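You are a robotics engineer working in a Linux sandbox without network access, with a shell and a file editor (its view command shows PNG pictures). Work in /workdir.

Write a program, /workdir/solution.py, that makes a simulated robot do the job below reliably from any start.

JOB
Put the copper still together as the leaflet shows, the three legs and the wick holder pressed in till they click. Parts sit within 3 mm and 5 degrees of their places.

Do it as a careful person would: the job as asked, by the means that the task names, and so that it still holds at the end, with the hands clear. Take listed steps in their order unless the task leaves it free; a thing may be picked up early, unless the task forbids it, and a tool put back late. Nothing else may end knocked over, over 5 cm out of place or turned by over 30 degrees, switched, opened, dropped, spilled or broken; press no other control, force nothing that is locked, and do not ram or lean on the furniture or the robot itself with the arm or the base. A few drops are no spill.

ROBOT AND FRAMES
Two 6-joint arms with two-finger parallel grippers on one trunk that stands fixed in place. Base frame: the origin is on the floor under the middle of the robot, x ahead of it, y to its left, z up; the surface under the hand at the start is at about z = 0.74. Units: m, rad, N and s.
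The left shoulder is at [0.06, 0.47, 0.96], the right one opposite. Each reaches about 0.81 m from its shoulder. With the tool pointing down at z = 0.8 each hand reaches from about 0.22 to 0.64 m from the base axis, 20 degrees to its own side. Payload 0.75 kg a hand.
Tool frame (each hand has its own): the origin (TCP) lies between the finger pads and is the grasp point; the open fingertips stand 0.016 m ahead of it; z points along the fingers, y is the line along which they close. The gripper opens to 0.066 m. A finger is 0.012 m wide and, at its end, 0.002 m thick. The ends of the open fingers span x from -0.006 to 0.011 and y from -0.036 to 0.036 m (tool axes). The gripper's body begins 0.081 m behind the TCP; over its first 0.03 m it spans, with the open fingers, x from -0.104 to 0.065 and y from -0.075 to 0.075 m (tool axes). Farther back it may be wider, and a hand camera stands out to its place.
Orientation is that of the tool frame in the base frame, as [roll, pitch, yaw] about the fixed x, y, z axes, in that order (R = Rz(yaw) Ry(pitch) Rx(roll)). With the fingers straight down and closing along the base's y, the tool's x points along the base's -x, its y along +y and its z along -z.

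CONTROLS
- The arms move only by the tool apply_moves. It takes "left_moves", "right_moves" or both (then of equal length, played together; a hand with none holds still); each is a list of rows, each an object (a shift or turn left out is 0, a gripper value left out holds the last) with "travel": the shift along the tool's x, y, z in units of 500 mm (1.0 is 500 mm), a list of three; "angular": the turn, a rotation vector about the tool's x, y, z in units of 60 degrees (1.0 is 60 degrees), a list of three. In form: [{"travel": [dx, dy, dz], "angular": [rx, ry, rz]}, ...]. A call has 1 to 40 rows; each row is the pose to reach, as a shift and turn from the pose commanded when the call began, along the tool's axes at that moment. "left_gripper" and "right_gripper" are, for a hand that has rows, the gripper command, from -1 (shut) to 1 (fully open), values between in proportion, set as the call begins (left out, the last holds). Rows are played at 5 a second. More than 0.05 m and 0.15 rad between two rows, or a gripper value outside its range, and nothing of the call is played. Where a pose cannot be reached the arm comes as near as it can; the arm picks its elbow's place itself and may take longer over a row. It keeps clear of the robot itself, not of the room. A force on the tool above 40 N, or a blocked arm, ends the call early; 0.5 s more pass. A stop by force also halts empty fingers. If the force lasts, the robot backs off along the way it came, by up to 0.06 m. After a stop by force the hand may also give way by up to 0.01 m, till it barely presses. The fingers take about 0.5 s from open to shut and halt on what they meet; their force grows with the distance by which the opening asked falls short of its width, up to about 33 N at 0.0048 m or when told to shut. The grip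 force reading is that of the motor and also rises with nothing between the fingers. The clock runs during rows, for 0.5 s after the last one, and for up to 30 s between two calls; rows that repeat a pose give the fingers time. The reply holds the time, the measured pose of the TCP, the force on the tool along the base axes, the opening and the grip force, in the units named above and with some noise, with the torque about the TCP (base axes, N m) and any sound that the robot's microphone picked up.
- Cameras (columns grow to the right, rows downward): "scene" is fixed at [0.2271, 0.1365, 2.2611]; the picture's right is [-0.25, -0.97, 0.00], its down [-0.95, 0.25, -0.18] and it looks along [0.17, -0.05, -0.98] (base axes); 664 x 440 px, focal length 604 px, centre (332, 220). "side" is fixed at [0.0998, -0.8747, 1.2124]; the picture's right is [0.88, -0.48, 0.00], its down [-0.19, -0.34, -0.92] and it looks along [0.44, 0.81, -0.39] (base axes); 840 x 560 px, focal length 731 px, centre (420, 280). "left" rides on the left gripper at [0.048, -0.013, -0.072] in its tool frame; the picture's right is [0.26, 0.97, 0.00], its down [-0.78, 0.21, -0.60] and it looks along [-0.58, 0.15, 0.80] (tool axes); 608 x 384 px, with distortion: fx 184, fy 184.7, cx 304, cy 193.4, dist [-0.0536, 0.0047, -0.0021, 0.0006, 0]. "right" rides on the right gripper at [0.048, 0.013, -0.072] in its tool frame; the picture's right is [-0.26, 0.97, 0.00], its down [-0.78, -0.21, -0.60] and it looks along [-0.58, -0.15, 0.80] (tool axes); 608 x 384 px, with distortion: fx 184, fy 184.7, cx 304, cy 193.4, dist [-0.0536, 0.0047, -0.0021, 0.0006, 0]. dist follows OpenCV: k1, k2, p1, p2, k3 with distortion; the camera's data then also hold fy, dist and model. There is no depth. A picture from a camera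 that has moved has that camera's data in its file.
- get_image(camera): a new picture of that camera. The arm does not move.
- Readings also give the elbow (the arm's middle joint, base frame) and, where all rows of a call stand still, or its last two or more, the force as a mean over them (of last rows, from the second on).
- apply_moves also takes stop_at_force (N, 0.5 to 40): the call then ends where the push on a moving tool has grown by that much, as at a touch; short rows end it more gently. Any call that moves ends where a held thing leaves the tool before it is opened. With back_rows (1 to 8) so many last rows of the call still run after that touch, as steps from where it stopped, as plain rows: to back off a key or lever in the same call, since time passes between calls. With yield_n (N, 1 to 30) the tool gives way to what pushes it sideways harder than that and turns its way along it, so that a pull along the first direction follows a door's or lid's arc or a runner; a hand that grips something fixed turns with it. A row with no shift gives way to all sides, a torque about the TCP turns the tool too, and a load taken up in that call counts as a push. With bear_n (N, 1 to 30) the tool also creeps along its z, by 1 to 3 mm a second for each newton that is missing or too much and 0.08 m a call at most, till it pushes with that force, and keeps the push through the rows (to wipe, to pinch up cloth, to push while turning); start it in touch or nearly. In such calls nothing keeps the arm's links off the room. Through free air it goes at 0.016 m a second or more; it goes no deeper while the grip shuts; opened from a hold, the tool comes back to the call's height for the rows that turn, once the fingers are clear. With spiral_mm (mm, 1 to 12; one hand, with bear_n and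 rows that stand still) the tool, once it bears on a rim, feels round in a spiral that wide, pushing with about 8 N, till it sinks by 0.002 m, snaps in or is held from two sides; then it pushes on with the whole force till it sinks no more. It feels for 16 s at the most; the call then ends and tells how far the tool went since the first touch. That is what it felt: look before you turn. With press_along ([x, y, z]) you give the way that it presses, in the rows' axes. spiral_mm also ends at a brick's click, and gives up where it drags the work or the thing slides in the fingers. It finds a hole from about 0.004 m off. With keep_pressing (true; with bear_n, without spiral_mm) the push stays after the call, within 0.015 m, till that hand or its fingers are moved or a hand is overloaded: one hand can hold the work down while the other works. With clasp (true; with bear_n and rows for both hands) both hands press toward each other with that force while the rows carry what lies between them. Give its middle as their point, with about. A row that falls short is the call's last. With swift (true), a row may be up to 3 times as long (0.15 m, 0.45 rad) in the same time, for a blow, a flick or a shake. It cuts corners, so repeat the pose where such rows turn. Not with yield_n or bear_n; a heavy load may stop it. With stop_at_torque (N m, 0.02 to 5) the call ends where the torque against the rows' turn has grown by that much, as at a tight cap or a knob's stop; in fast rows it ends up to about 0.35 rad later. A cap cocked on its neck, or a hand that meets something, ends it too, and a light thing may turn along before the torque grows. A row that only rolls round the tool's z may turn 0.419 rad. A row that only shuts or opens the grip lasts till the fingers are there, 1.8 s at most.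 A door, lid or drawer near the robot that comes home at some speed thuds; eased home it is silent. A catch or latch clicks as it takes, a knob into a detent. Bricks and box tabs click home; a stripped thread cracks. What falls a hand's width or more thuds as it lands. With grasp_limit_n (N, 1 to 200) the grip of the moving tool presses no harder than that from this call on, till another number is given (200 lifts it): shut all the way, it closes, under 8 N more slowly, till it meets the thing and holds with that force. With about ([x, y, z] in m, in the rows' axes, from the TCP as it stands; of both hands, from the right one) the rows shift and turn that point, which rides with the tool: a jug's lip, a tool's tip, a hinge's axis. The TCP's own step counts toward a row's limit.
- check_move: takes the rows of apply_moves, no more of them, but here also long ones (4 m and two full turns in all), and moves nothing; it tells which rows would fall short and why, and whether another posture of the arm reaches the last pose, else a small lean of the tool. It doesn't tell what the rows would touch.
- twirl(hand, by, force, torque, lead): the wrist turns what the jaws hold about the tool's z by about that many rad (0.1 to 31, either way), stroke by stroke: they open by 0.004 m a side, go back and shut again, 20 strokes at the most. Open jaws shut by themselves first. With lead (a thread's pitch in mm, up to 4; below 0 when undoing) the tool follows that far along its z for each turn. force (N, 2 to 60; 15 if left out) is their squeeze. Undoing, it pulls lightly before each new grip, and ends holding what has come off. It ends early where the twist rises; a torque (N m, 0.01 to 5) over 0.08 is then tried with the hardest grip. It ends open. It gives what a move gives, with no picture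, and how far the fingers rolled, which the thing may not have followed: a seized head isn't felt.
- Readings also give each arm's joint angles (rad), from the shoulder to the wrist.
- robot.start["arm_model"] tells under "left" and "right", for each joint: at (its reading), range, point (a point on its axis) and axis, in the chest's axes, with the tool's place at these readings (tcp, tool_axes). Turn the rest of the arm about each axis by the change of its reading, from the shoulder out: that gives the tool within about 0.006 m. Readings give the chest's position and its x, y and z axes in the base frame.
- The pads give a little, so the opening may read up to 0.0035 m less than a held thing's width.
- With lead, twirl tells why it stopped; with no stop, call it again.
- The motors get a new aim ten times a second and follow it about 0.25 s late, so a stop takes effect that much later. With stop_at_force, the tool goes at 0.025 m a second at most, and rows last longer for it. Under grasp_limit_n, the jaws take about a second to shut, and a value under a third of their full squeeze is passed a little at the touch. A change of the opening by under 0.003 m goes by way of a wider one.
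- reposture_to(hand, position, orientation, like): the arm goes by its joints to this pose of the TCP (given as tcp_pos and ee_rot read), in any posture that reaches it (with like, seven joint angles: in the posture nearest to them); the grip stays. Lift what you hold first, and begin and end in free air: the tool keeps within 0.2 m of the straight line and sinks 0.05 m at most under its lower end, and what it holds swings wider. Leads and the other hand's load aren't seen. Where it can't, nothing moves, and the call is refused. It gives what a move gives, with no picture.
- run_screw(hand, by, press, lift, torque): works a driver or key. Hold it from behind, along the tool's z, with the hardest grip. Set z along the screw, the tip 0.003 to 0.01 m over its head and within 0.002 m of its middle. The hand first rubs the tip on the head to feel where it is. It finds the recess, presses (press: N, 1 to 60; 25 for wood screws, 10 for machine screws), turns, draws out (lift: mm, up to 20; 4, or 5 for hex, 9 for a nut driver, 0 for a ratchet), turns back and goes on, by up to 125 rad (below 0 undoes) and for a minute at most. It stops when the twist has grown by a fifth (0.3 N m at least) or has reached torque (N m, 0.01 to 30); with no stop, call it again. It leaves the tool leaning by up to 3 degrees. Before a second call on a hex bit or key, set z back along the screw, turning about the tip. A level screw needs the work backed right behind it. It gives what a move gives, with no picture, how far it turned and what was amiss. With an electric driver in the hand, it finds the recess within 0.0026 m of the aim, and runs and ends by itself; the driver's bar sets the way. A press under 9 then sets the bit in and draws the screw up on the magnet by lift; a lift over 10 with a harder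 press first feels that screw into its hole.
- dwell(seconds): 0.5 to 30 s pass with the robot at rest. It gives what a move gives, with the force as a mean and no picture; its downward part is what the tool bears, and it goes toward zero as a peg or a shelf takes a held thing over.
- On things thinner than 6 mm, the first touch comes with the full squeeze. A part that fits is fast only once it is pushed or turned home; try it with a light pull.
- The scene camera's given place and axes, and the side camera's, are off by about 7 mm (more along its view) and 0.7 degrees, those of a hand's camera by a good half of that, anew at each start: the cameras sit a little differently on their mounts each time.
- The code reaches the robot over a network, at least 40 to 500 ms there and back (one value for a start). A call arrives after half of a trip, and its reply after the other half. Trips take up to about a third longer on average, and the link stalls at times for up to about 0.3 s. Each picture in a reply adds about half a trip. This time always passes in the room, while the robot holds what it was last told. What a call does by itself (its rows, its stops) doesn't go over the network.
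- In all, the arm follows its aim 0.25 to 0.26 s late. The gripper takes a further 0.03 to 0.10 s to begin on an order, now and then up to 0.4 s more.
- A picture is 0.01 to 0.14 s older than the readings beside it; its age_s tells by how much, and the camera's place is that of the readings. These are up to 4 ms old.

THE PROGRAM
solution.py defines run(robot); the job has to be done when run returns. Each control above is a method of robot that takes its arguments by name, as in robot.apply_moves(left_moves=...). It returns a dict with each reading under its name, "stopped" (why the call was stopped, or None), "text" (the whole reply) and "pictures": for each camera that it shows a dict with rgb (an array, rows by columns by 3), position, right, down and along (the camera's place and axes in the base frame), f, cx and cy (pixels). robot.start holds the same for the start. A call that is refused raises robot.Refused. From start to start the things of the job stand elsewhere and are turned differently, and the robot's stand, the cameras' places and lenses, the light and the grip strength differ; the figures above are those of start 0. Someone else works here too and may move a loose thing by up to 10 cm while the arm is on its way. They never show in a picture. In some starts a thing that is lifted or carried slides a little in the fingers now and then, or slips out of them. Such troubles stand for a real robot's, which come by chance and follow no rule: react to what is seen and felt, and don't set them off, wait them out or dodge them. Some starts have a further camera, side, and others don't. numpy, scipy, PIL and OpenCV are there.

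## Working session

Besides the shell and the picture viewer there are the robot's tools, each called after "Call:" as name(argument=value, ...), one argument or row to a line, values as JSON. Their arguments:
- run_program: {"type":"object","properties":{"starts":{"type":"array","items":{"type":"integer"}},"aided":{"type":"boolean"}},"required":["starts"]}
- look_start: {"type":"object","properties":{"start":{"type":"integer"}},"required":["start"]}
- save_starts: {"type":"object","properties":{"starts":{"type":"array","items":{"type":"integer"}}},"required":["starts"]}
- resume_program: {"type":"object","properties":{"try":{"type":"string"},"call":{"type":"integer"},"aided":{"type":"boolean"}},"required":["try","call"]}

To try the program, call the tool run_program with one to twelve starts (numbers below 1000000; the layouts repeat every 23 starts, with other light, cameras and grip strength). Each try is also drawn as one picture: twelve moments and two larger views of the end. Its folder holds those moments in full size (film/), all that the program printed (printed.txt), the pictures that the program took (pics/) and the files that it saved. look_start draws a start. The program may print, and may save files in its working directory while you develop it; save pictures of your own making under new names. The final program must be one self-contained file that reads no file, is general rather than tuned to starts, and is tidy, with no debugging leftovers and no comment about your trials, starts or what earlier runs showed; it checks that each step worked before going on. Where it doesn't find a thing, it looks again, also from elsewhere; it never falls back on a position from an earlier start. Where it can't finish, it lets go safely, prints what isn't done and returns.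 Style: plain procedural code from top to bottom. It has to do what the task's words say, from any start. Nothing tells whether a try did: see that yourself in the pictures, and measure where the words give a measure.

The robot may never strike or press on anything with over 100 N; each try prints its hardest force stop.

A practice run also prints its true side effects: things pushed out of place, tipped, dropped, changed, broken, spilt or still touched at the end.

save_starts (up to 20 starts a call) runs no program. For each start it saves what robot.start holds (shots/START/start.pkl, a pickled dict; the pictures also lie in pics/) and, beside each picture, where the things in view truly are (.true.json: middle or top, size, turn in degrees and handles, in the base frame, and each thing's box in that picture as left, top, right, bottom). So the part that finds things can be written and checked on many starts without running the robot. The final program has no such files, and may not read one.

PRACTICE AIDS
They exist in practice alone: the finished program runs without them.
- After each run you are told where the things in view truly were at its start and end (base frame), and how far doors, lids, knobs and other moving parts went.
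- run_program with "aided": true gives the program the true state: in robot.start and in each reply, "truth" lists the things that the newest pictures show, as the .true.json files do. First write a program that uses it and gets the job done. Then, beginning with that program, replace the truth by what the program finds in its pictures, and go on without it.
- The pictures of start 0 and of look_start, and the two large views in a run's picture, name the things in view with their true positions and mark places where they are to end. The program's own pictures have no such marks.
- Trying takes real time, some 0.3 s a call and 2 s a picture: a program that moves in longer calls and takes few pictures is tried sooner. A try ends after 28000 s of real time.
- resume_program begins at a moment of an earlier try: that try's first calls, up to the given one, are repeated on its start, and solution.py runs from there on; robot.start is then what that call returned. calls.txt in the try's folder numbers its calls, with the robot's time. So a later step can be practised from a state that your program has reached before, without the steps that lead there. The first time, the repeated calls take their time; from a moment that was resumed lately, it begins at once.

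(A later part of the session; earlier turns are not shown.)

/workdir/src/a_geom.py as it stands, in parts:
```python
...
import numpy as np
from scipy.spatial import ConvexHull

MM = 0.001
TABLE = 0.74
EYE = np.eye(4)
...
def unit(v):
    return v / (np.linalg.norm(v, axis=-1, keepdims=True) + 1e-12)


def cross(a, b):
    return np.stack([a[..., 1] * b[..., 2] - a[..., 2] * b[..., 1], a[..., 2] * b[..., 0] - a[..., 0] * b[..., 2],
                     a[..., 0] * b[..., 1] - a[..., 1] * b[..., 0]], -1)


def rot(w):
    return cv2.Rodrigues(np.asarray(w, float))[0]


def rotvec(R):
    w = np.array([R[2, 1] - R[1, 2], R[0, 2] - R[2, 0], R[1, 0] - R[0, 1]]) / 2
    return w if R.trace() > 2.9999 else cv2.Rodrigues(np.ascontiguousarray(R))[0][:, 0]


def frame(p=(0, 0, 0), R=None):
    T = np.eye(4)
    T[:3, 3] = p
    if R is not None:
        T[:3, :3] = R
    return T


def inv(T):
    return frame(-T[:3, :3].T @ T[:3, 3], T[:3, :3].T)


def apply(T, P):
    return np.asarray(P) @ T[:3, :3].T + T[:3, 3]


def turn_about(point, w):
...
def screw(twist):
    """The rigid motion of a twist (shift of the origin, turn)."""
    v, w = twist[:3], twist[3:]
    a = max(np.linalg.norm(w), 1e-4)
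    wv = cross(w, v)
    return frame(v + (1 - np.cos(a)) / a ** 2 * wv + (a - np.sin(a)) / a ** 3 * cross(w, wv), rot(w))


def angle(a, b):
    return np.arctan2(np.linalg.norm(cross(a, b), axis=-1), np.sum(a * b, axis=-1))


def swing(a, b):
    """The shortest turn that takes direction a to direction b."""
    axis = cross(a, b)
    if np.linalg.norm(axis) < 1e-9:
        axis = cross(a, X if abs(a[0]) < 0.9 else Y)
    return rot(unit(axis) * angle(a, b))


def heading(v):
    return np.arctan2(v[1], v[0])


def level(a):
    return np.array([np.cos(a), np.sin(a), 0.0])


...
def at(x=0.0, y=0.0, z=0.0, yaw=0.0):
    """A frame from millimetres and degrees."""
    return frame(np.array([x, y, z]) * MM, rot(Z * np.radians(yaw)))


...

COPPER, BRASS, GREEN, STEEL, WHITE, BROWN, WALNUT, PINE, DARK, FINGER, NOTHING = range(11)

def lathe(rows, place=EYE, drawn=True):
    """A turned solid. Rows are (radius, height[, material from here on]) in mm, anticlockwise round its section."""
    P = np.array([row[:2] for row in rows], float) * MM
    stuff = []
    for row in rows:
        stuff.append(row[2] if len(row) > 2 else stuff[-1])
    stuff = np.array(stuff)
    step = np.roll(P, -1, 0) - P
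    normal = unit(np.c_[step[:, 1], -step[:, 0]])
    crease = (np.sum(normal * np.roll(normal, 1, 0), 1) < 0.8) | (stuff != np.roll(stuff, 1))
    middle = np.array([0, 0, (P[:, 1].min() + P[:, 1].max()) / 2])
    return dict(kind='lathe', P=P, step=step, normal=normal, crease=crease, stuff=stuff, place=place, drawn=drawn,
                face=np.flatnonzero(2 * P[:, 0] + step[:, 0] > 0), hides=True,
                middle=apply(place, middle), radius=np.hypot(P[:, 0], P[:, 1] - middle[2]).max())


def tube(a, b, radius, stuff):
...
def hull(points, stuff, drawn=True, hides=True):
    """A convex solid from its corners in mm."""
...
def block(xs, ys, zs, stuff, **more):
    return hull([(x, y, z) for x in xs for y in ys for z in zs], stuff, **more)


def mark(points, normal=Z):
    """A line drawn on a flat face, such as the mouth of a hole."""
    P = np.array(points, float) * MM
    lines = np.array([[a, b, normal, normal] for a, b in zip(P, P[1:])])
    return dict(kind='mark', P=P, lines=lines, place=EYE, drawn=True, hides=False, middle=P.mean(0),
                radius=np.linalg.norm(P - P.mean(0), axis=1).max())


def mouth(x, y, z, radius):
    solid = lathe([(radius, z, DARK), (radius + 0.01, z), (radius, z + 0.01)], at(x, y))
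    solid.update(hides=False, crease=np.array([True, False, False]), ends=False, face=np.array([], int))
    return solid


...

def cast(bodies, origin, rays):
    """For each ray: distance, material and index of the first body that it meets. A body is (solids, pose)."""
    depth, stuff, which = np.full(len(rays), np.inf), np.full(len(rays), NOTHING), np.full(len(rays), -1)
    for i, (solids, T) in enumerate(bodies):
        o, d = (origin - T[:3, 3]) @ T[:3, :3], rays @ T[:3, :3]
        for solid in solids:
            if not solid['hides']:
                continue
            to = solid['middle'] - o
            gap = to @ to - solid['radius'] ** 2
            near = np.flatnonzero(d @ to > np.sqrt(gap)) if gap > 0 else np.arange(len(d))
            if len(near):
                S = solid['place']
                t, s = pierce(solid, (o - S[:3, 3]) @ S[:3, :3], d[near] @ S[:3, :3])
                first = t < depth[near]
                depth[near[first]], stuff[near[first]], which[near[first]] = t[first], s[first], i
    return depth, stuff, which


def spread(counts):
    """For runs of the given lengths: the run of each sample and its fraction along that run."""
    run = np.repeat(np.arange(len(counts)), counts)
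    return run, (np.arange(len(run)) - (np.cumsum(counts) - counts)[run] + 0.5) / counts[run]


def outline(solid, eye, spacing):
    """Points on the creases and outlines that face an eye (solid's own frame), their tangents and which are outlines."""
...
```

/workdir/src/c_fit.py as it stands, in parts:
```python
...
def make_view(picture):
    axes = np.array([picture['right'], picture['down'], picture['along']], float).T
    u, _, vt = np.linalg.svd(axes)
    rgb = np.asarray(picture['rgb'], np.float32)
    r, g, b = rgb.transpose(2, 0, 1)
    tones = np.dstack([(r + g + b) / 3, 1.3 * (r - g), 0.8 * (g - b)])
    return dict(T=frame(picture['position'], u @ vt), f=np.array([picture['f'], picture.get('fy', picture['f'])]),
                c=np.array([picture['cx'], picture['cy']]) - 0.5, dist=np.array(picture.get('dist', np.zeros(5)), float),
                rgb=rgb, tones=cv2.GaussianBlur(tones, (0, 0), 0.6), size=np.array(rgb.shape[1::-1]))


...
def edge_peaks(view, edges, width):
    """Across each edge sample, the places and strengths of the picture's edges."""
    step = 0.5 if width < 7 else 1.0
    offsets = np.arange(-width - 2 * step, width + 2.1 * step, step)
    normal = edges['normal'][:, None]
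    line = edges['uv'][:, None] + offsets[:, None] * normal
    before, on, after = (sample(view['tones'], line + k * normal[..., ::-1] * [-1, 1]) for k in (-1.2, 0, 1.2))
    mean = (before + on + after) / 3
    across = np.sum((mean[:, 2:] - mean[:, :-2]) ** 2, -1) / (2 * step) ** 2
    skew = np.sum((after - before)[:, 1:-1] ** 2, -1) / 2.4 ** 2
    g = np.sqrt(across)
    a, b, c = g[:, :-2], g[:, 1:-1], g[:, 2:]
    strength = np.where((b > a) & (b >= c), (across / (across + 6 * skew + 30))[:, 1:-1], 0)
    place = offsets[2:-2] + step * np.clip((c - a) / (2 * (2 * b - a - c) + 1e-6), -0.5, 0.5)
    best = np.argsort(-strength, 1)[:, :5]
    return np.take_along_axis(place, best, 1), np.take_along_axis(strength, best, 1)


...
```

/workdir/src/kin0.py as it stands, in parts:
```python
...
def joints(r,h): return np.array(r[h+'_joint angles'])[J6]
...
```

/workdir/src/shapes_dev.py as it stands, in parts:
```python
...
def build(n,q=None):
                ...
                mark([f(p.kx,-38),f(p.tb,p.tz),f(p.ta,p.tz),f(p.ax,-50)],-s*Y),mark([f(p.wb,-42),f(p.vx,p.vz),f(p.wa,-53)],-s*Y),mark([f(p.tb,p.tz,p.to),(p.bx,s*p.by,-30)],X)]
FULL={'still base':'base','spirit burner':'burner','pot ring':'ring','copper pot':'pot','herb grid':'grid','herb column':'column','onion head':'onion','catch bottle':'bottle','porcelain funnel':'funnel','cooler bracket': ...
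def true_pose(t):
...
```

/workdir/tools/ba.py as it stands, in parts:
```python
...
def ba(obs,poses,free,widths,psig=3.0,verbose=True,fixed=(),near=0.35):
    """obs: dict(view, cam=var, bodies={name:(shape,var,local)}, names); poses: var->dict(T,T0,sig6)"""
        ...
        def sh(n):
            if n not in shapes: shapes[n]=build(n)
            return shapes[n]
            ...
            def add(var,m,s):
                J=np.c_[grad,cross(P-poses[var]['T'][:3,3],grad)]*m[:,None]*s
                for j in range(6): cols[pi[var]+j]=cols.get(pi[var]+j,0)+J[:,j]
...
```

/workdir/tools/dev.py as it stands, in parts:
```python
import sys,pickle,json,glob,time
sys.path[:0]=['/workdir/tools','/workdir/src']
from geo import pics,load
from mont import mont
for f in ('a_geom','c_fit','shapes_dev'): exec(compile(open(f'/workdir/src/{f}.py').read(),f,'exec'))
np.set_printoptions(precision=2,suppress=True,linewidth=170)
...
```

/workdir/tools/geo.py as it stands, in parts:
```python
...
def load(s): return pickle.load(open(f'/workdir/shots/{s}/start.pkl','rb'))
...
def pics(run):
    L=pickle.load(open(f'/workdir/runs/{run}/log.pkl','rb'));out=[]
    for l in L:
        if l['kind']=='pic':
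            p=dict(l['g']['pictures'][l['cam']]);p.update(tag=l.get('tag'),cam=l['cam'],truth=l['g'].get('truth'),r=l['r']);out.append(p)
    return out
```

View /workdir/v/a.png

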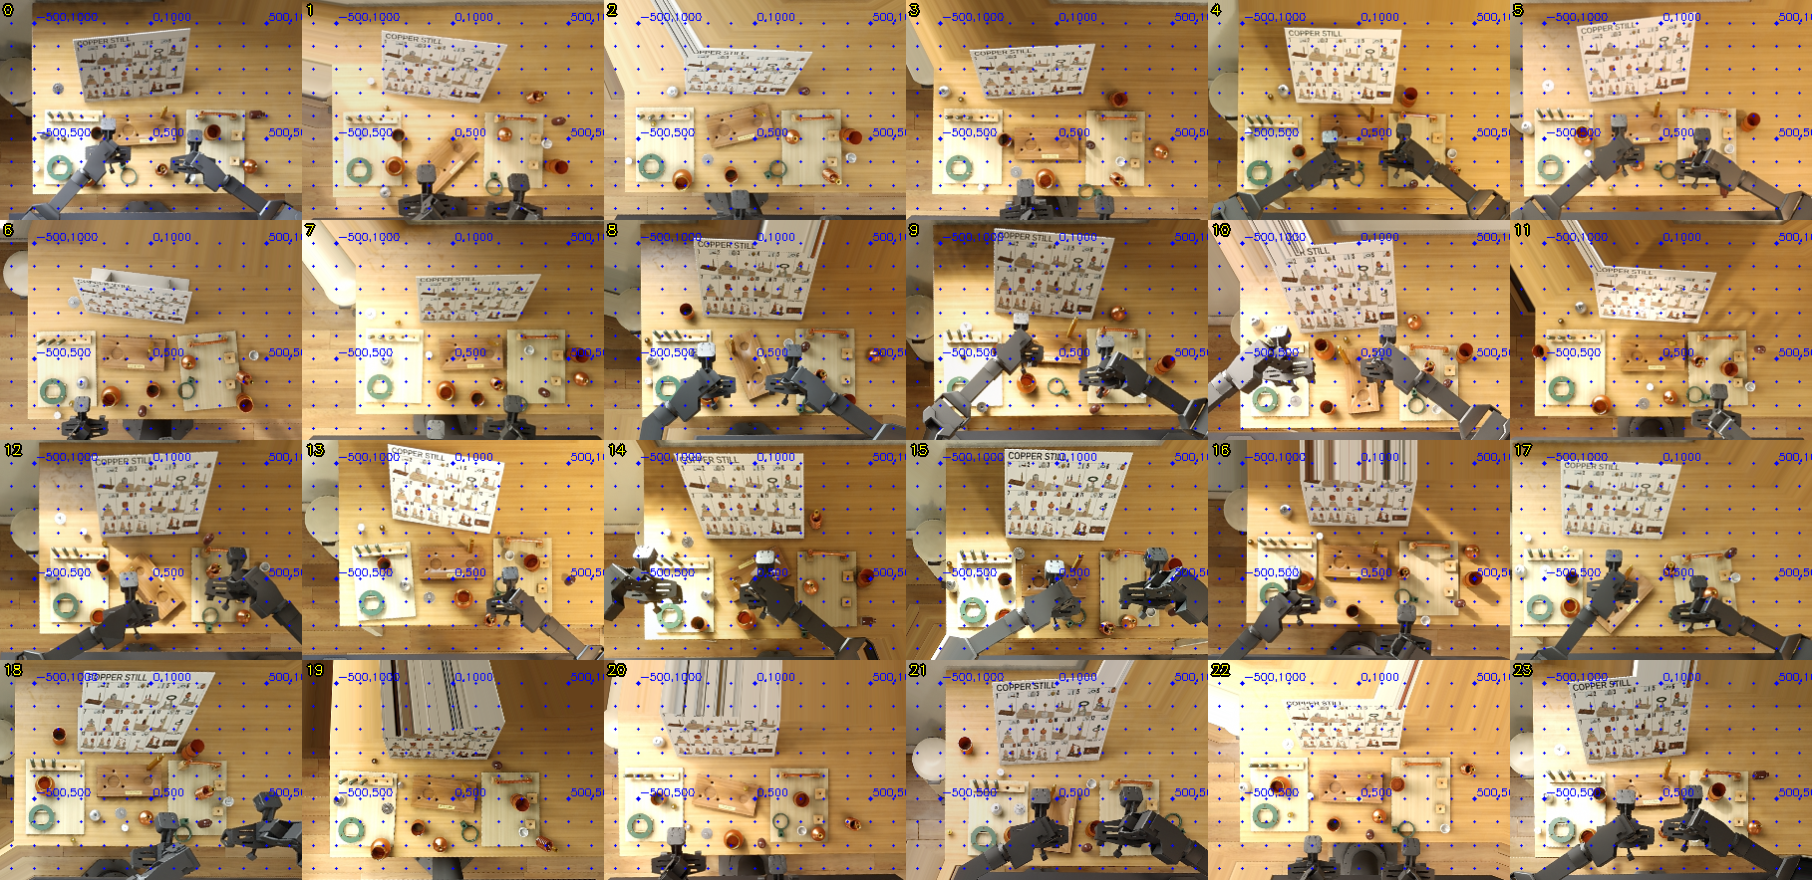

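```bash
cd /workdir
mkdir -p tools/old; cp src/a_geom.py src/c_fit.py tools/old/; mv src/shapes_dev.py src/exp*.py tools/old/; mv src/kin0.py tools/; rm src/c_fit.py
sed -i "s|/workdir/src/{f}.py|/workdir/tools/old/{f}.py|" tools/dev.py
python3 - <<'E'
s=open('/workdir/src/a_geom.py').read()
s=s.replace('''    """A turned solid. Rows are (radius, height[, material from here on]) in mm, anticlockwise round its section."""''','''    """A turned solid. Rows are (radius, height[, material from this crease on]) in mm, anticlockwise round its section."""''')
s=s.replace("| (stuff != np.roll(stuff, 1))","| np.array([len(row) > 2 for row in rows])")
s=s.replace('''def cast(bodies, origin, rays):''','''def distance(solid, P):
    """How far points lie outside a solid (solid's own frame); below zero inside it."""
    if solid['kind'] == 'hull':
        return np.max(P @ solid['planes'][:, :3].T + solid['planes'][:, 3], 1)
    k = solid['face']
    off = np.c_[np.hypot(P[:, 0], P[:, 1]), P[:, 2]][:, None] - solid['P'][k]
    step = solid['step'][k]
    along = np.clip(np.sum(off * step, 2) / np.sum(step ** 2, 1), 0, 1)
    gap = np.sqrt(np.min(np.sum((off - along[..., None] * step) ** 2, 2), 1))
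    u = off[..., 1] / (step[:, 1] + 1e-12)
    within = np.sum((u >= 0) & (u < 1) & (off[..., 0] < u * step[:, 0]), 1) % 2 == 1
    return np.where(within, -gap, gap)


def skin(solids, spacing=0.012):
    """Points spread over the surface of some solids."""
    points = []
    for solid in solids:
        if solid['kind'] == 'hull':
            a, b = solid['lines'][:, 0], solid['lines'][:, 1]
            k, u = spread(np.round(np.linalg.norm(b - a, axis=1) / spacing).astype(int))
            points += [solid['P'], a[k] + u[:, None] * (b - a)[k]]
        elif solid['hides']:
            k, u = spread(np.round(np.linalg.norm(solid['step'], axis=1) / spacing).astype(int))
            rings = np.vstack([solid['P'], solid['P'][k] + u[:, None] * solid['step'][k]])
            k, u = spread(np.ceil(2 * np.pi * rings[:, 0] / spacing + 0.1).astype(int))
            points.append(apply(solid['place'], level(2 * np.pi * u) * rings[k, :1] + Z * rings[k, 1:]))
    points = np.vstack(points)
    return points[np.unique(np.round(points / spacing * 1.5), axis=0, return_index=True)[1]]


def cast(bodies, origin, rays):''')
s=s.replace('''    return np.array([np.cos(a), np.sin(a), 0.0])''','''    return np.stack([np.cos(a), np.sin(a), np.zeros_like(a, float)], -1)''')
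s=s.replace('''def heading(v):
    return np.arctan2(v[1], v[0])''','''def heading(v):
    return np.arctan2(v[..., 1], v[..., 0])''')
s=s.replace('''def angle(a, b):''','''def twist_of(T):
    return np.r_[T[:3, 3], rotvec(T[:3, :3])]


def adjoint(T):
    """Takes twists from a frame's own axes and origin to those of its parent."""
    A = np.zeros((6, 6))
    A[:3, :3] = A[3:, 3:] = T[:3, :3]
    A[:3, 3:] = cross(T[:3, 3], T[:3, :3].T).T
    return A


def about(axis, a):
    """Frames turned by the angles a about the x, y or z axis (0, 1 or 2)."""
    T = np.zeros(np.shape(a) + (4, 4)) + EYE
    i, j = (axis + 1) % 3, (axis + 2) % 3
    T[..., i, i] = T[..., j, j] = np.cos(a)
    T[..., j, i], T[..., i, j] = np.sin(a), -np.sin(a)
    return T


def blend(A, B, u):
    """The pose a fraction u of the straight way from A to B."""
    return frame(A[:3, 3] + u * (B - A)[:3, 3], rot(u * rotvec(B[:3, :3] @ A[:3, :3].T)) @ A[:3, :3])


def angle(a, b):''')
s=s.replace('''def apply(T, P):
    return np.asarray(P) @ T[:3, :3].T + T[:3, 3]''','''def apply(T, P):
    if T.ndim == 2 or np.ndim(P) == 1:
        return np.asarray(P) @ T[..., :3, :3].swapaxes(-1, -2) + T[..., :3, 3]
    return P @ T[..., :3, :3].swapaxes(-1, -2) + T[..., None, :3, 3]''')
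s=s.replace("MM = 0.001\n","MM, DEG = 0.001, np.pi / 180\n")
s=s.replace("COPPER, BRASS, GREEN, STEEL, WHITE, BROWN, WALNUT, PINE, DARK, FINGER, NOTHING = range(11)","COPPER, BRASS, GREEN, STEEL, WHITE, BROWN, WALNUT, PINE, PAPER, DARK, NOTHING = range(11)")
open('/workdir/src/a_geom.py','w').write(s.rstrip()+'\n')
E
cat > src/b_shapes.py <<'E'


# ---------------------------------------------------------------- the kit, in mm

def square(x, y, half, zs, stuff):
    return block((x - half, x + half), (y - half, y + half), zs, stuff)


def finger(side):
    """One finger in the tool's frame with the grip shut; its inner face slopes away from the tip."""
    def face(x, z, off=0.0):
        return x, side * (0.2 + 0.093 * (16 - z) + off), z

    tip = [face(8.8, 16), face(-1.4, 16)]
    back = [face(8.8, 16, 1), (18.5, side * 20.1, -30)]
    root = [(x, side * y, z) for x, z in ((20, -40), (25, -44), (27.5, -50), (26.5, -57), (20, -85), (-22, -85), (-24, -55))
            for y in (6, 26)]
    return [hull(tip + back + [face(-1.4, 16, 1), face(19.5, -38), face(-24.3, -50), (19.5, side * 23, -38),
                               (-24.3, side * 26, -50), face(-24, -60), face(20, -60)], DARK, drawn=False),
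            hull(root, DARK, drawn=False),
            mark([face(19.5, -38), *tip, face(-24.3, -50)], -side * Y),
            mark([face(10.7, -42), face(2.6, -2.1), face(-15.2, -53)], -side * Y), mark(back, X)]


POT_AXIS, COOLER_AXIS, BASE_TOP = np.array([-65.0, -4.0]), np.array([80.0, -4.0]), 22.2
LEG_HOLES = 44 * level(np.radians([90, 210, 330]))[:, :2]
LEGS = ('first leg', 'second leg', 'third leg')
LEG = [lathe([(0, 0, STEEL), (4.5, 0), (5.5, 1), (5.5, 12.2, GREEN), (8, 12.2), (8, 78), (3.9, 78, STEEL), (3.9, 85.5),
              (2.5, 87), (0, 87)])]
SOLIDS = {
    'base': [block((-135, 135), (-66, 66), (0, BASE_TOP), WALNUT), mouth(*POT_AXIS, BASE_TOP, 24.5),
             mouth(*COOLER_AXIS, BASE_TOP, 18.6), *[mouth(*POT_AXIS + hole, BASE_TOP, 5.9) for hole in LEG_HOLES],
             square(80, 48, 7.9, (BASE_TOP, 141.3), BRASS), square(80, 48, 4.9, (141.3, 174), BRASS),
             mark([(x, y, BASE_TOP) for x, y in ((-18, -59.2), (52, -59.2), (52, -44.7), (-18, -44.7), (-18, -59.2))])],
    'left tray': [block((-125, 125), (-160, 160), (0, 8), PINE), block((-108, 108), (108, 141.6), (8, 21.8), PINE),
                  mouth(38.2, 125, 21.8, 6.4), mouth(86, 125, 21.8, 3.4),
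                  *[block((-111, -1), (y - 2.8, y + 2.8), (8, 16.5), PINE) for y in (-115, -65)]],
    'right tray': [block((-125, 125), (-160, 160), (0, 8), PINE), square(-71.8, 130, 13.8, (8, 49), PINE),
                   square(73.2, 130, 13.8, (8, 21.6), PINE), square(88.1, 50, 21.9, (8, 19.7), PINE),
                   square(80.1, -60, 17.9, (8, 23.9), PINE)],
    'leaflet': [hull([(x, y + k, z) for x in (-220, 220) for y, z in ((0, 0), (114, 267)) for k in (0, 2)], PAPER),
                hull([(x, y, z) for x in (-200, 200) for y, z in ((5, 0), (100, 220), (170, 0))], PAPER, drawn=False)],
    'burner': [lathe([(0, 0, STEEL), (23, 0), (24, 1), (24, 26), (22, 28.4, STEEL), (11, 32.2), (11, 38), (6.3, 38),
                      (6.3, 26), (0, 26)])],
    'wick holder': [lathe([(0, 0, BRASS), (5, 0), (6, 1), (6, 8.2), (11.8, 8.2), (11.8, 17), (4, 17), (4, 20),
                           (3.4, 20, WHITE), (3.4, 27), (2.4, 28), (0, 28)])],
    **{leg: LEG for leg in LEGS},
    'ring': [lathe([(33, 0, GREEN), (54, 0), (54, 5), (33, 5)]), *[mouth(*hole, 5, 4.5) for hole in LEG_HOLES]],
    'pot': [lathe([(0, 0, COPPER), (30.9, 0), (30.9, 4.3), (39.1, 11), (41.5, 20), (41.7, 29), (40.5, 37), (37, 45),
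                   (29.3, 53.5), (28.4, 54, BRASS), (28.4, 70), (26, 70), (26, 55, COPPER), (38, 29), (30, 5), (0, 5)])],
    'grid': [lathe([(0, 0, STEEL), (25, 0), (25, 1.7), (3.3, 1.7), (3.3, 14.8), (7, 14.8), (7, 25), (6, 26), (0, 26)])],
    'column': [lathe([(23, 0, BRASS), (24.8, 0), (25.6, 0.8), (25.6, 9.5, COPPER), (28.4, 9.5), (28.4, 46), (26.5, 46),
                      (26.5, 11.5, BRASS), (23, 9.5)])],
    'onion head': [lathe([(0, 0, BRASS), (24.6, 0), (25.4, 0.8), (25.4, 10.4, COPPER), (29, 10.5), (30.5, 14), (30.9, 20),
                          (28.9, 26), (23.6, 32), (12.9, 37.5), (9.5, 42.1, BRASS), (9.5, 53), (7.2, 53),
                          (5.1, 51.5), (5.1, 40), (0, 40)])],
    'bottle': [lathe([(0, 0, BROWN), (17, 0), (18, 1), (18, 36), (17.2, 41.5), (8.8, 48.8), (8.8, 60), (6, 60), (6, 45),
                      (0, 45)])],
    'funnel': [lathe([(0, 0, WHITE), (4.3, 0), (4.3, 13.8), (8.4, 14), (19, 27.2), (19, 36), (16.7, 36), (16.7, 28.2),
                      (0, 15)])],
    'bracket': [lathe([(29.8, 0, GREEN), (36, 0), (36, 7.6), (29.8, 7.6)]), square(0, 52, 10.9, (0, 30), GREEN),
                block((-7, 7), (33, 43), (0, 7.6), GREEN, drawn=False),
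                mark([(5.2 * a, 52 + 5.2 * b, 30) for a, b in ((1, 1), (1, -1), (-1, -1), (-1, 1), (1, 1))])],
    'cooling pot': [lathe([(0, 0, COPPER), (3.5, 0), (3.5, 9.8), (25.5, 9.8), (28.7, 11.8), (28.7, 44.3, BRASS), (33, 44.3),
                           (33, 47.5), (28.7, 47.5, COPPER), (28.7, 78), (27.5, 78), (27.5, 11.8), (0, 11.8)])],
    'coil': [lathe([(21, 0.4, COPPER), (22, 0.4), (24, 1.4), (25, 3.4), (25, 49.5), (24, 51.5), (22, 52.5), (20, 51.5),
                    (19, 49.5), (19, 3)]),
             lathe([(0, 68, COPPER), (4, 68, BRASS), (9.5, 72.1), (9.5, 88), (7.2, 88), (5.2, 86.5), (5.2, 74), (0, 74)])],
    'pipe': [lathe([(0, 26, BRASS), (4.5, 26), (4.5, 35), (8.1, 35), (8.1, 37.2), (7.3, 37.2, COPPER), (7.3, 69.8),
                    (4.1, 69.8), (4.1, 58), (0, 58)], at(-72.5)),
             lathe([(0, 0, BRASS), (4.5, 0), (4.5, 9.7), (8.1, 9.7), (8.1, 12), (6.2, 12, COPPER), (6.2, 19), (5.7, 21),
                    (5.7, 29.7), (0, 29.7)], at(72.5)),
             tube((-68.5, 0, 48.2), (-27, 0, 50.8), 5.7, COPPER), tube((-27, 0, 50.8), (68, 0, 34.7), 5.7, COPPER),
             tube((68, 0, 34.7), (72.5, 0, 29.7), 5.7, COPPER)],
    'thermometer': [lathe([(0, 0, STEEL), (2.5, 0), (2.5, 13.9), (15, 13.9), (15, 23, WHITE), (0, 23)])],
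}
FURNITURE = ('left tray', 'right tray', 'leaflet')
PARTS = [name for name in SOLIDS if name != 'base' and name not in FURNITURE]
ROUND = [name for name in PARTS if name not in ('ring', 'bracket', 'pipe')]
SKIN = {name: skin(solids) for name, solids in SOLIDS.items()}
MIDDLE = {name: Z * (P[:, 2].min() + P[:, 2].max()) / 2 for name, P in SKIN.items()}
MIDDLE['base'] = Z * BASE_TOP * MM
SIZE = {name: np.linalg.norm(P - MIDDLE[name], axis=1).max() for name, P in SKIN.items()}

FINGERS = {side: finger(side) for side in (1, -1)}
GRIPPER = [block((-28, 28), (-72, 72), (-112, -81), DARK, drawn=False), block((-25, 30), (-60, 60), (-81, -66), DARK, drawn=False),
           block((-104, -28), (-28, 28), (-140, -81), DARK, drawn=False), block((-36, 36), (-36, 36), (-215, -112), DARK, drawn=False)]
LIMB = [block((-35, 35), (-35, 35), (0, 300), DARK, drawn=False)]
E
cat > src/c_model.py <<'E'


# ---------------------------------------------------------------- the arm's geometry

HANDS = ('left', 'right')
SHOULDER = {'left': frame((0.06, 0.47, 0.96)), 'right': frame((0.06, -0.47, 0.96))}
UPPER_ARM, FOREARM, WRIST_TO_TCP = np.array([0.0595, 0, 0.3]), 0.3, 0.1998
LOWEST, HIGHEST = np.array([-2.9, -1.6, 0.5, -2.9, 0.2, -2.9]), np.array([2.9, 1.17, 2.9, 2.9, 2.12, 2.9])


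def links(q):
    """Frames of the upper arm, forearm and tool, seen from the shoulder."""
    upper = about(2, q[..., 0]) @ about(1, q[..., 1])
    fore = upper @ frame(UPPER_ARM) @ about(1, q[..., 2])
    wrist = fore @ frame(Z * FOREARM) @ about(2, q[..., 3]) @ about(1, q[..., 4]) @ about(2, q[..., 5])
    return upper, fore, wrist @ frame(Z * WRIST_TO_TCP)


def joints_for(T):
    """Joint angles for tool poses seen from the shoulder, elbow up; not a number where out of reach."""
    wrist = T[..., :3, 3] - WRIST_TO_TCP * T[..., :3, 2]
    out, up, upper = np.hypot(wrist[..., 0], wrist[..., 1]), wrist[..., 2], np.linalg.norm(UPPER_ARM)
    crook = np.arctan2(UPPER_ARM[0], UPPER_ARM[2])
    cosine = (out ** 2 + up ** 2 - upper ** 2 - FOREARM ** 2) / (2 * upper * FOREARM)
    bend = np.arccos(np.where(np.abs(cosine) < 1, cosine, np.nan))
    lift = np.arctan2(out, up) - np.arctan2(FOREARM * np.sin(bend), upper + FOREARM * np.cos(bend))
    M = about(1, -lift - bend) @ about(2, -heading(wrist)) @ T
    return np.stack([heading(wrist), lift - crook, bend + crook, np.arctan2(M[..., 1, 2], M[..., 0, 2]),
                     np.arccos(np.clip(M[..., 2, 2], -1, 1)), np.arctan2(M[..., 2, 1], -M[..., 2, 0])], -1)


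def joint_twists(q):
    """The twist that each joint gives the tool, as columns, in the shoulder's frame."""
    upper, fore, tool = links(q)
    wrist = apply(fore, Z * FOREARM)
    axes = np.array([Z, upper[:3, 1], upper[:3, 1], fore[:3, 2], (fore @ about(2, q[3]))[:3, 1], tool[:3, 2]])
    return np.c_[cross(np.array([0 * Z, 0 * Z, fore[:3, 3], wrist, wrist, wrist]), axes), axes].T


# ---------------------------------------------------------------- what is believed
# Every thing, camera and arm has a pose in its parent's frame and six entries in one shared covariance.
# An arm is a chain: root, joints (with their offsets), flange, and the hand itself, whose pose is a passing error.

POSE, PARENT, SLOT = {}, {}, {}
COV = np.zeros((6 * 38, 6 * 38))
JOINTS, OPENING = {}, {}


def enter(name, T, shifts, turns, parent=None):
    """Takes a thing into the model afresh, this uncertain (mm, degrees) along and about its own axes."""
    k = SLOT.setdefault(name, slice(6 * len(SLOT), 6 * len(SLOT) + 6))
    POSE[name], PARENT[name] = T, parent
    COV[k, :] = COV[:, k] = 0
    doubt(name, shifts, turns)


def doubt(name, shifts, turns):
    sigma = np.r_[np.ones(3) * shifts * MM, np.ones(3) * turns * DEG * [1, 1, name not in ROUND]]
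    COV[SLOT[name], SLOT[name]] += np.diag(sigma ** 2)


def world(name, joints=None):
    if name is None:
        return EYE
    T = POSE[name]
    if T.ndim == 1:
        T = links((joints or JOINTS)[name.split()[0]] + T)[2]
    return world(PARENT[name], joints) @ T


def centre(name):
    return apply(world(name), MIDDLE[name])


def basis(name, joints=None):
    """How the errors of the model move a thing: a twist in the world for each of them."""
    if name is None:
        return np.zeros((6, len(COV)))
    B = basis(PARENT[name], joints)
    if POSE[name].ndim == 1:
        B[:, SLOT[name]] = adjoint(world(PARENT[name])) @ joint_twists((joints or JOINTS)[name.split()[0]] + POSE[name])
    else:
        B[:, SLOT[name]] = adjoint(world(name, joints))
    return B


def correct(x):
    for name, T in POSE.items():
        POSE[name] = T + x[SLOT[name]] if T.ndim == 1 else T @ screw(x[SLOT[name]])


def hand_over(name, parent):
    """Lets a thing ride with another parent from now on."""
    T, F = world(name), np.eye(len(COV))
    F[SLOT[name]] = adjoint(inv(T)) @ (basis(name) - basis(parent))
    COV[:] = F @ COV @ F.T
    POSE[name], PARENT[name] = inv(world(parent)) @ T, parent


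def rides_with(name, parent):
    return name is not None and (name == parent or rides_with(PARENT[name], parent))


def held(hand):
    return next((name for name in PARTS if PARENT.get(name) == hand), None)


def tool_at(hand, q):
    return POSE[hand + ' root'] @ links(q + POSE[hand + ' joints'])[2] @ POSE[hand + ' flange'] @ POSE[hand]


def reach(hand, T):
    """The joint readings that truly put the tool at these poses."""
    return joints_for(inv(POSE[hand + ' root']) @ T @ inv(POSE[hand + ' flange'] @ POSE[hand])) - POSE[hand + ' joints']


def allowed(q):
    return np.all((q > LOWEST) & (q < HIGHEST), -1)


def things():
    return [name for name in POSE if name in SOLIDS]


def arm_bodies(hand, joints, opening):
    tool, (upper, fore, _) = world(hand, joints), POSE[hand + ' root'] @ np.array(links(joints[hand]))
    return {hand + ' finger': (FINGERS[1], tool @ frame(Y * opening / 2)), hand + ' thumb': (FINGERS[-1], tool @ frame(-Y * opening / 2)),
            hand + ' gripper': (GRIPPER, tool), hand + ' forearm': (LIMB, fore),
            hand + ' upper arm': (LIMB, upper @ frame(R=swing(Z, unit(UPPER_ARM))))}


def scenery(view):
    """All known bodies as they stood when a picture was taken."""
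    bodies = {name: (SOLIDS[name], world(name, view['joints'])) for name in things()}
    for hand in HANDS:
        bodies.update(arm_bodies(hand, view['joints'], view['opening'][hand]))
    return bodies
E
cat > src/d_fit.py <<'E'


# ---------------------------------------------------------------- pictures

def camera_pose(picture):
    u, _, vt = np.linalg.svd(np.array([picture['right'], picture['down'], picture['along']], float).T)
    return frame(picture['position'], u @ vt)


def make_view(camera, picture):
    return dict(eye=camera + ' eye', joints=dict(JOINTS), opening=dict(OPENING), rgb=np.asarray(picture['rgb'], np.uint8),
                f=np.array([picture['f'], picture.get('fy', picture['f'])]), c=np.array([picture['cx'], picture['cy']]) - 0.5,
                dist=np.array(picture.get('dist', np.zeros(5)), float), size=np.array(np.shape(picture['rgb'])[1::-1]))


def posed(view):
    """The view with its camera where the model now has it, and its picture as brightness and two hues."""
    if 'tones' not in view:
        mix = np.array([[1 / 3, 1 / 3, 1 / 3], [1.3, -1.3, 0], [0, 0.8, -0.8]])
        view['tones'] = cv2.GaussianBlur(cv2.transform(view['rgb'].astype(np.float32), mix), (0, 0), 0.6)
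    return dict(view, T=world(view['eye'], view['joints']))


def project(view, P):
    P = apply(inv(view['T']), P)
    depth = np.maximum(P[..., 2], 1e-3)
    x, y = P[..., 0] / depth, P[..., 1] / depth
    k1, k2, p1, p2, k3 = view['dist']
    r = np.minimum(x * x + y * y, 9)
    grow = 1 + r * (k1 + r * (k2 + r * k3))
    return np.stack([x * grow + 2 * p1 * x * y + p2 * (r + 2 * x * x),
                     y * grow + p1 * (r + 2 * y * y) + 2 * p2 * x * y], -1) * view['f'] + view['c']


def inside(view, uv, margin=3):
    return np.all((uv > margin) & (uv < view['size'] - 1 - margin), axis=-1)


def sample(image, uv):
    uv = uv.astype(np.float32)
    return cv2.remap(image, uv[..., 0], uv[..., 1], cv2.INTER_LINEAR, borderMode=cv2.BORDER_REPLICATE)


def edges_of(body, eye, spacing):
    """A body's creases and outlines as seen from an eye: points, and the way across the edge at each."""
    solids, T = body
    points, tangents = [np.zeros((0, 3))], [np.zeros((0, 3))]
    for solid in solids:
        if solid['drawn']:
            S = T @ solid['place']
            p, t, _ = outline(solid, apply(inv(S), eye), spacing * max(np.linalg.norm(apply(T, solid['middle']) - eye), 0.06))
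            points.append(apply(S, p))
            tangents.append(t @ S[:3, :3].T)
    P = np.vstack(points)
    side = cross(unit(P - eye), np.vstack(tangents))
    keep = np.linalg.norm(side, axis=1) > 0.25
    return P[keep], unit(side[keep])


def unhidden(bodies, eye, P, side, owner, pixel):
    """Which edge points an eye really sees, with pixels that wide (rad)."""
    ray, far = unit(P - eye), np.linalg.norm(P - eye, axis=1)
    rays = unit(np.vstack([ray - 0.8 * pixel * side, ray + 0.8 * pixel * side]))
    depth, _, which = (a.reshape(2, -1) for a in cast(bodies, eye, rays))
    slack = 0.3 * MM + far * pixel
    return (depth.max(0) > far - slack) & np.any(which == owner, 0) & ~np.any((which != owner) & (depth < far - 3 * slack), 0)


def edges_in(view, bodies, names, spacing):
    """The edges of the named bodies that a view should show: points, pixels, normals in the picture and owners."""
    eye, pixel, order = view['T'][:3, 3], 1 / view['f'][0], list(bodies)
    found = [edges_of(bodies[name], eye, spacing * pixel) for name in names]
    owner = np.repeat([order.index(name) for name in names], [len(P) for P, _ in found])
    P, side = (np.vstack(a) for a in zip(*found))
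    uv = project(view, P)
    keep = np.flatnonzero(inside(view, uv) & (unit(P - eye) @ view['T'][:3, 2] > 0.3))
    keep = keep[unhidden(bodies.values(), eye, P[keep], side[keep], owner[keep], pixel)]
    P, uv = P[keep], uv[keep]
    along = unit(project(view, P + 1e-4 * cross(side[keep], unit(P - eye))) - uv)
    return P, uv, along[:, ::-1] * [-1, 1], np.array(order)[owner[keep]]


def edge_peaks(view, uv, normal, width):
    """Across each edge sample, the places and strengths of the picture's edges."""
    step = 0.5 if width < 7 else 1.0
    offsets = np.arange(-width - 2 * step, width + 2.1 * step, step)
    normal = normal[:, None]
    line = uv[:, None] + offsets[:, None] * normal
    before, on, after = (sample(view['tones'], line + k * normal[..., ::-1] * [-1, 1]) for k in (-1.2, 0, 1.2))
    mean = (before + on + after) / 3
    across = np.sum((mean[:, 2:] - mean[:, :-2]) ** 2, -1) / (2 * step) ** 2
    skew = np.sum((after - before)[:, 1:-1] ** 2, -1) / 2.4 ** 2
    g = np.sqrt(across)
    a, b, c = g[:, :-2], g[:, 1:-1], g[:, 2:]
    strength = np.where((b > a) & (b >= c), (across / (across + 6 * skew + 30))[:, 1:-1], 0)
    place = offsets[2:-2] + step * np.clip((c - a) / (2 * (2 * b - a - c) + 1e-6), -0.5, 0.5)
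    best = np.argsort(-strength, 1)[:, :5]
    return np.take_along_axis(place, best, 1), np.take_along_axis(strength, best, 1)


def in_sight(view, bodies, name):
    """Whether a body may be in a view, and large enough there to be of use."""
    if name not in SOLIDS:
        return view['eye'].split()[0] == name.split()[0]
    to = apply(bodies[name][1], MIDDLE[name]) - view['T'][:3, 3]
    far = np.linalg.norm(to)
    half = np.arctan(np.linalg.norm(view['size'] / view['f']) / 2) + 0.1
    return SIZE[name] / far * view['f'][0] > 5 and angle(to, view['T'][:3, 2]) < half + np.arcsin(min(1, SIZE[name] / far))


def fit(views, names, widths=(6, 3), x=None):
    """Finds the errors of the model that lay the named bodies' edges on the edges in the pictures. Changes nothing."""
    x = np.zeros(len(COV)) if x is None else x
    kept, result = dict(POSE), dict(x=0 * x, score=-np.inf, count={}, match={}, pairs=[])
    for width in widths:
        correct(x)
        pairs, rows, twists, peaks = [], [], [], []
        for view in map(posed, views):
            bodies = scenery(view)
            seen = [name for name in names if in_sight(view, bodies, name)]
            if not seen:
                continue
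            P, uv, normal, owner = edges_in(view, bodies, seen, 2.5 if width < 7 else 4)
            if len(P) == 0:
                continue
            slope = np.stack([np.sum((project(view, P + 1e-5 * e) - uv) * normal, 1) for e in np.eye(3)], 1) * 1e5
            place, strength = edge_peaks(view, uv, normal, width)
            eye = basis(view['eye'], view['joints'])
            for name in np.unique(owner):
                k = owner == name
                pairs.append((str(name), view['eye'], int(k.sum())))
                rows.append(np.c_[slope[k], cross(P[k], slope[k])])
                twists.append(basis(name if name in SOLIDS else name.split()[0], view['joints']) - eye)
                peaks.append((place[k], strength[k]))
        POSE.update(kept)
        if not pairs:
            return result
        counts = np.array([count for _, _, count in pairs])
        first, pair = np.cumsum(counts) - counts, np.repeat(np.arange(len(pairs)), counts)
        G, B = np.vstack(rows), np.vstack(twists)
        place, strength = (np.vstack(a) for a in zip(*peaks))
        S, before = B @ COV @ B.T, B @ x
        place = place + np.sum(G * before.reshape(-1, 6)[pair], 1)[:, None]
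        # Neighbouring samples err together, so each body counts as only so many of them.
        worth = (1 / (4 + counts / 30))[pair]
        y = before
        for sigma in np.geomspace(width / 2.2, max(0.55, width / 6), 8):
            like = strength * np.exp(-0.5 * ((place - np.sum(G * y.reshape(-1, 6)[pair], 1)[:, None]) / sigma) ** 2)
            share = like / (like.sum(1, keepdims=True) + 0.15) * (worth / sigma ** 2)[:, None]
            H = block_diag(*np.add.reduceat(G[:, :, None] * (G * share.sum(1)[:, None])[:, None], first))
            g = np.add.reduceat(G * np.sum(share * place, 1)[:, None], first).ravel()
            pull = np.linalg.solve(np.eye(len(S)) + H @ S, g)
            y = y + 1.3 * (S @ pull - y)
        x = COV @ B.T @ pull
    hit = np.max(strength * np.exp(-0.5 * ((place - np.sum(G * (S @ pull).reshape(-1, 6)[pair], 1)[:, None]) / 0.8) ** 2), 1)
    owner = np.array([name for name, _, _ in pairs])[pair]
    return dict(x=x, B=B, S=S, H=H, g=g, pairs=pairs, hits=np.add.reduceat(hit, first) / counts,
                count={str(name): int(np.sum(owner == name)) for name in np.unique(owner)},
                match={str(name): float(hit[owner == name].mean()) for name in np.unique(owner)},
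                score=float(np.sum(worth * np.log((hit + 0.15) / 0.35)) - pull @ S @ pull / 2))


def best_fit(views, names, tries, widths):
    """The best of several fits, begun at errors drawn from the model's own uncertainty."""
    values, vectors = np.linalg.eigh(COV)
    draws = np.random.default_rng(0).normal(size=(tries, len(COV))) * np.sqrt(np.maximum(values, 0)) @ vectors.T
    draws[0] = 0
    return max((fit(views, names, widths, x) for x in draws), key=lambda result: result['score'])


def accept(result, least=0.25):
    """Takes a fit into the model, leaving out the bodies whose edges were not found."""
    if result['pairs']:
        use = np.repeat([hit > least and count > 7 for hit, (_, _, count) in zip(result['hits'], result['pairs'])], 6)
        H, gain = result['H'] * use, COV @ result['B'].T
        solve = np.linalg.inv(np.eye(len(H)) + H @ result['S'])
        correct(gain @ solve @ (result['g'] * use))
        COV[:] -= gain @ solve @ H @ gain.T
        COV[:] = (COV + COV.T) / 2
    return result
E
sed -i 's/^from scipy.spatial import ConvexHull/from scipy.linalg import block_diag\nfrom scipy.spatial import ConvexHull/' src/a_geom.py
cat > tools/core.py <<'E'
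import sys,pickle,json,glob,time,os
sys.path[:0]=['/workdir/tools']
from geo import pics,load
from mont import mont
for f in sorted(glob.glob('/workdir/src/[a-h]_*.py')): exec(compile(open(f).read(),f,'exec'))
np.set_printoptions(precision=2,suppress=True,linewidth=170)
from scipy.spatial.transform import Rotation
FULL={'still base':'base','spirit burner':'burner','pot ring':'ring','copper pot':'pot','herb grid':'grid','herb column':'column','onion head':'onion head','catch bottle':'bottle','porcelain funnel':'funnel','cooler bracket':'bracket','cooling pot':'cooling pot','cooling coil':'coil','swan neck pipe':'pipe','thermometer':'thermometer','wick holder':'wick holder','stand leg':'first leg'}
def true_pose(t):
    n=FULL[t['name']];T=frame(t['centre'],rot(Z*np.radians(t['yaw'])))
    return T@frame([0,-0.0135 if n=='bracket' else 0,-t['size'][2]/2])
def drawn(view,names=None,scale=1,gamma=0.8,bodies=None,box=None):
    v=posed(view);B=bodies or scenery(v);names=[n for n in (names or things()) if n in B and (n not in SOLIDS or in_sight(v,B,n))]
    im=(255*(v['rgb'][...,::-1]/255)**gamma).astype(np.uint8);o=np.zeros(2)
    if box is not None:
        c,size=box;u=project(v,c);r=max(12,size/2/np.linalg.norm(c-v['T'][:3,3])*v['f'][0]/max(0.5,unit(c-v['T'][:3,3])@v['T'][:3,2]));n=scale;s=n/(2*r);f=-1 if v['T'][2,1]>0 else 1
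        M=np.array([[s*f,0,n/2-s*f*u[0]],[0,s*f,n/2-s*f*u[1]]]);sz=(n,n)
    else: M=np.array([[scale,0,(scale-1)/2],[0,scale,(scale-1)/2]],float);sz=tuple((v['size']*scale).astype(int))
    im=cv2.warpAffine(im,M,sz,flags=cv2.INTER_CUBIC)
    if names:
        for u in edges_in(v,B,names,3)[1]@M[:,:2].T+M[:,2]: cv2.circle(im,(int(u[0]*16),int(u[1]*16)),14,(255,60,0),-1,cv2.LINE_AA,4)
    return im
E
export OPENBLAS_NUM_THREADS=1; cat > tools/t0.py <<'E'
from core import *
for s in (0,5):
  r=load(s)
  for h in HANDS:
    T=frame(r[h+'_tcp_pos'],Rotation.from_euler('xyz',r[h+'_ee_rot']).as_matrix());q=joints_for(inv(SHOULDER[h])@T);print(q,r[h+'_joint angles'],np.abs(SHOULDER[h]@links(q)[2]-T).max())
    M=inv(T)@camera_pose(r['pictures'][h]);print(M[:3,3]*1e3,rotvec(M[:3,:3])*1e3)
print({n:len(P) for n,P in SKIN.items()});print(r['chest position'],r['chest axes'],list(r))
E
python3 tools/t0.py
```

```text
[-0.73  0.23  1.43  0.    1.5  -0.73] [0.733, 0.227, 0.0, 1.429, -0.002, 1.499, 0.731] 2.220446049250313e-16
[ 47.93 -13.31 -72.52] [-542.29 -419.17 1263.07]
[ 0.93  0.4   1.26 -0.    1.5   0.93] [0.929, 0.401, 0.0, 1.255, 0.0, 1.497, 0.929] 2.2833297752544723e-16
[ 49.2   12.46 -72.49] [-447.09 -582.96 1760.28]
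[-0.88  0.13  1.38  0.    1.64 -0.88] [0.874, 0.124, 0.0, 1.384, 0.0, 1.644, 0.874] 2.8102520310824275e-16
[ 47.8  -12.1  -72.97] [-542.68 -419.56 1263.15]
[ 1.06  0.32  1.14 -0.    1.7   1.06] [1.059, 0.314, 0.0, 1.143, 0.0, 1.698, 1.054] 2.220446049250313e-16
[ 47.46  11.86 -72.42] [-448.02 -582.31 1760.06]
{'base': 212, 'left tray': 358, 'right tray': 324, 'leaflet': 345, 'burner': 107, 'wick holder': 26, 'first leg': 45, 'second leg': 45, 'third leg': 45, 'ring': 176, 'pot': 348, 'grid': 44, 'column': 137, 'onion head': 151, 'bottle': 85, 'funnel': 53, 'bracket': 92, 'cooling pot': 250, 'coil': 175, 'pipe': 117, 'thermometer': 30}
[-0.0, -0.0, 0.9599] [[1.0, 0.0004, 0.0], [-0.0004, 1.0, 0.0], [0.0, 0.0, 1.0]] ['stopped', 'text', 'clock', 'left_tcp_pos', 'left_ee_rot', 'left_wrist_force', 'left_wrist_torque', 'left_opening', 'left_grip_force', 'left_joint angles', 'left_elbow', 'right_tcp_pos', 'right_ee_rot', 'right_wrist_force', 'right_wrist_torque', 'right_opening', 'right_grip_force', 'right_joint angles', 'right_elbow', 'chest position', 'chest axes', 'pictures', 'arm_model']
```

```bash
cd /workdir; export OPENBLAS_NUM_THREADS=1; cat > tools/t0.py <<'E'
from core import *
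for run in ('009_start6','009_start8','009_start34'):
  P=pics(run)
  for h in HANDS:
    tool=lambda r:frame(r[h+'_tcp_pos'],Rotation.from_euler('xyz',r[h+'_ee_rot']).as_matrix())
    M=np.array([twist_of(inv(tool(p['r']))@camera_pose(p)) for p in P if p['cam']==h and p['tag']=='tour'])*1e3
    F=[p for p in P if p['cam']==h and p['tag'].startswith('fingers')]
    print(h,np.median(M,0),M.std(0),'still: cam',np.std([p['position'] for p in F],0)*1e3,'tcp',np.std([p['r'][h+'_tcp_pos'] for p in F],0)*1e3)
for h in HANDS:
    M=np.array([twist_of(inv(tool(r))@camera_pose(r['pictures'][h])) for r in map(load,range(40))])*1e3;print(M.mean(0),M.std(0))
E
python3 tools/t0.py
```

```text
left [  47.97  -13.39  -72.7  -543.77 -419.12 1264.2 ] [0.4  0.31 0.29 1.15 1.11 1.09] still: cam [0.4  0.5  0.18] tcp [0.46 0.44 0.07]
right [  49.12   13.11  -72.55 -447.92 -583.24 1759.47] [0.41 0.53 0.33 1.16 1.04 1.34] still: cam [0.77 0.21 0.13] tcp [0.89 0.34 0.15]
left [  48.21  -13.28  -72.66 -545.54 -419.72 1263.57] [0.38 0.26 0.26 1.69 1.01 1.2 ] still: cam [0.75 0.32 0.23] tcp [0.99 0.36 0.16]
right [  48.98   13.23  -72.53 -448.33 -583.89 1758.08] [0.39 0.46 0.3  1.71 1.14 0.92] still: cam [0.67 0.39 0.2 ] tcp [0.9  0.28 0.2 ]
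left [  47.76  -12.68  -72.66 -543.64 -419.08 1264.06] [0.21 0.4  0.27 0.89 1.07 0.56] still: cam [0.72 0.33 0.29] tcp [0.76 0.44 0.34]
right [  48.4    12.02  -72.46 -448.65 -582.95 1758.94] [0.48 0.29 0.33 1.55 1.29 1.85] still: cam [0.55 0.19 0.05] tcp [0.66 0.47 0.12]
[  48.34  -12.74  -72.69 -543.69 -418.67 1264.16] [0.45 0.45 0.19 1.05 1.33 1.04]
[  48.21   12.9   -72.36 -448.12 -582.36 1759.3 ] [0.78 0.65 0.29 1.3  0.97 0.98]
```

```bash
cd /workdir; export OPENBLAS_NUM_THREADS=1; cat > tools/t0.py <<'E'
from core import *
np.set_printoptions(precision=1)
for run in ('009_start6','009_start8'):
  P=pics(run)
  for h in HANDS[:1]:
    tool=lambda r:frame(r[h+'_tcp_pos'],Rotation.from_euler('xyz',r[h+'_ee_rot']).as_matrix())
    M=frame([.0483,-.0128,-.0727],rot([-.5437,-.4187,1.2642]))
    for p in [p for p in P if p['cam']==h and p['tag'].startswith('fingers')]:
        a=joints_for(inv(SHOULDER[h])@tool(p['r']));b=joints_for(inv(SHOULDER[h])@camera_pose(p)@inv(M))
        print(a*1e3,b*1e3,np.array(p['r'][h+'_joint angles'])*1e3,p['age_s'])
L=pickle.load(open('runs/008_start27/log.pkl','rb'))
for l in L:
    if l['kind']=='move' and l['tag'] in('wait',): print(joints_for(inv(SHOULDER[h])@tool(l['r']))*1e3,l['r']['left_tcp_pos'])
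E
python3 tools/t0.py
```

```text
[-188.2   82.4 1849.9  -13.5 1211.3    5.2] [-190.2   81.6 1850.5  -13.3 1210.     4.3] [ 188.   82.    0. 1852.   12. 1211.   -5.] 0.049
[-190.3   83.2 1848.9  -13.5 1209.6    3. ] [-192.8   82.4 1849.2  -13.2 1208.9    1.7] [ 190.   82.    0. 1848.   12. 1210.   -3.] 0.028
[-190.7   83.2 1848.5  -13.5 1207.9    2.7] [-193.    82.7 1848.2  -13.1 1208.4    1.8] [ 190.   84.    0. 1848.   12. 1210.   -3.] 0.041
[-190.6   83.1 1848.3  -13.5 1207.2    3.8] [-193.4   83.6 1847.9  -13.1 1206.7    1.4] [ 192.   84.    0. 1848.   12. 1208.   -3.] 0.033
[-190.7   83.8 1847.7  -13.5 1207.1    3.7] [-193.6   84.  1847.9  -13.  1205.2    1.4] [ 192.   84.    0. 1848.   12. 1206.   -3.] 0.033
[-181.5   72.  1848.8  -16.6 1218.9    9.9] [-182.2   72.2 1847.8  -17.4 1219.     7.8] [ 182.   73.    0. 1848.   17. 1222.   -9.] 0.023
[-182.2   73.3 1845.7  -16.6 1219.7   12.1] [-183.2   72.9 1846.4  -17.2 1217.3   11.4] [ 182.   73.    0. 1847.   17. 1220.  -14.] 0.045
[-182.5   77.6 1841.6  -16.6 1220.6   11.8] [-183.2   76.8 1842.1  -17.5 1219.8   11.8] [ 182.   79.    0. 1841.   17. 1222.  -14.] 0.037
[-182.6   78.3 1840.7  -16.7 1217.8   13.7] [-184.1   77.4 1842.2  -17.6 1216.2   11.4] [ 183.   79.    0. 1841.   17. 1220.  -14.] 0.028
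[-182.9   79.6 1839.   -16.6 1220.2   13.4] [-184.1   78.  1841.6  -17.6 1216.8   11.5] [ 183.   79.    0. 1840.   17. 1220.  -14.] 0.043
[-653.7  732.2 1234.6  -15.2  729.9   10.3] [0.5411, 0.0989, 0.8473]
[-654.4  733.8 1233.4  -14.7  731.4    9.4] [0.5408, 0.0987, 0.8466]
[-654.4  733.6 1236.5  -16.   730.6   12.1] [0.5401, 0.099, 0.8457]
[-654.4  733.1 1239.3  -16.   728.3   12.1] [0.5398, 0.0992, 0.8452]
```

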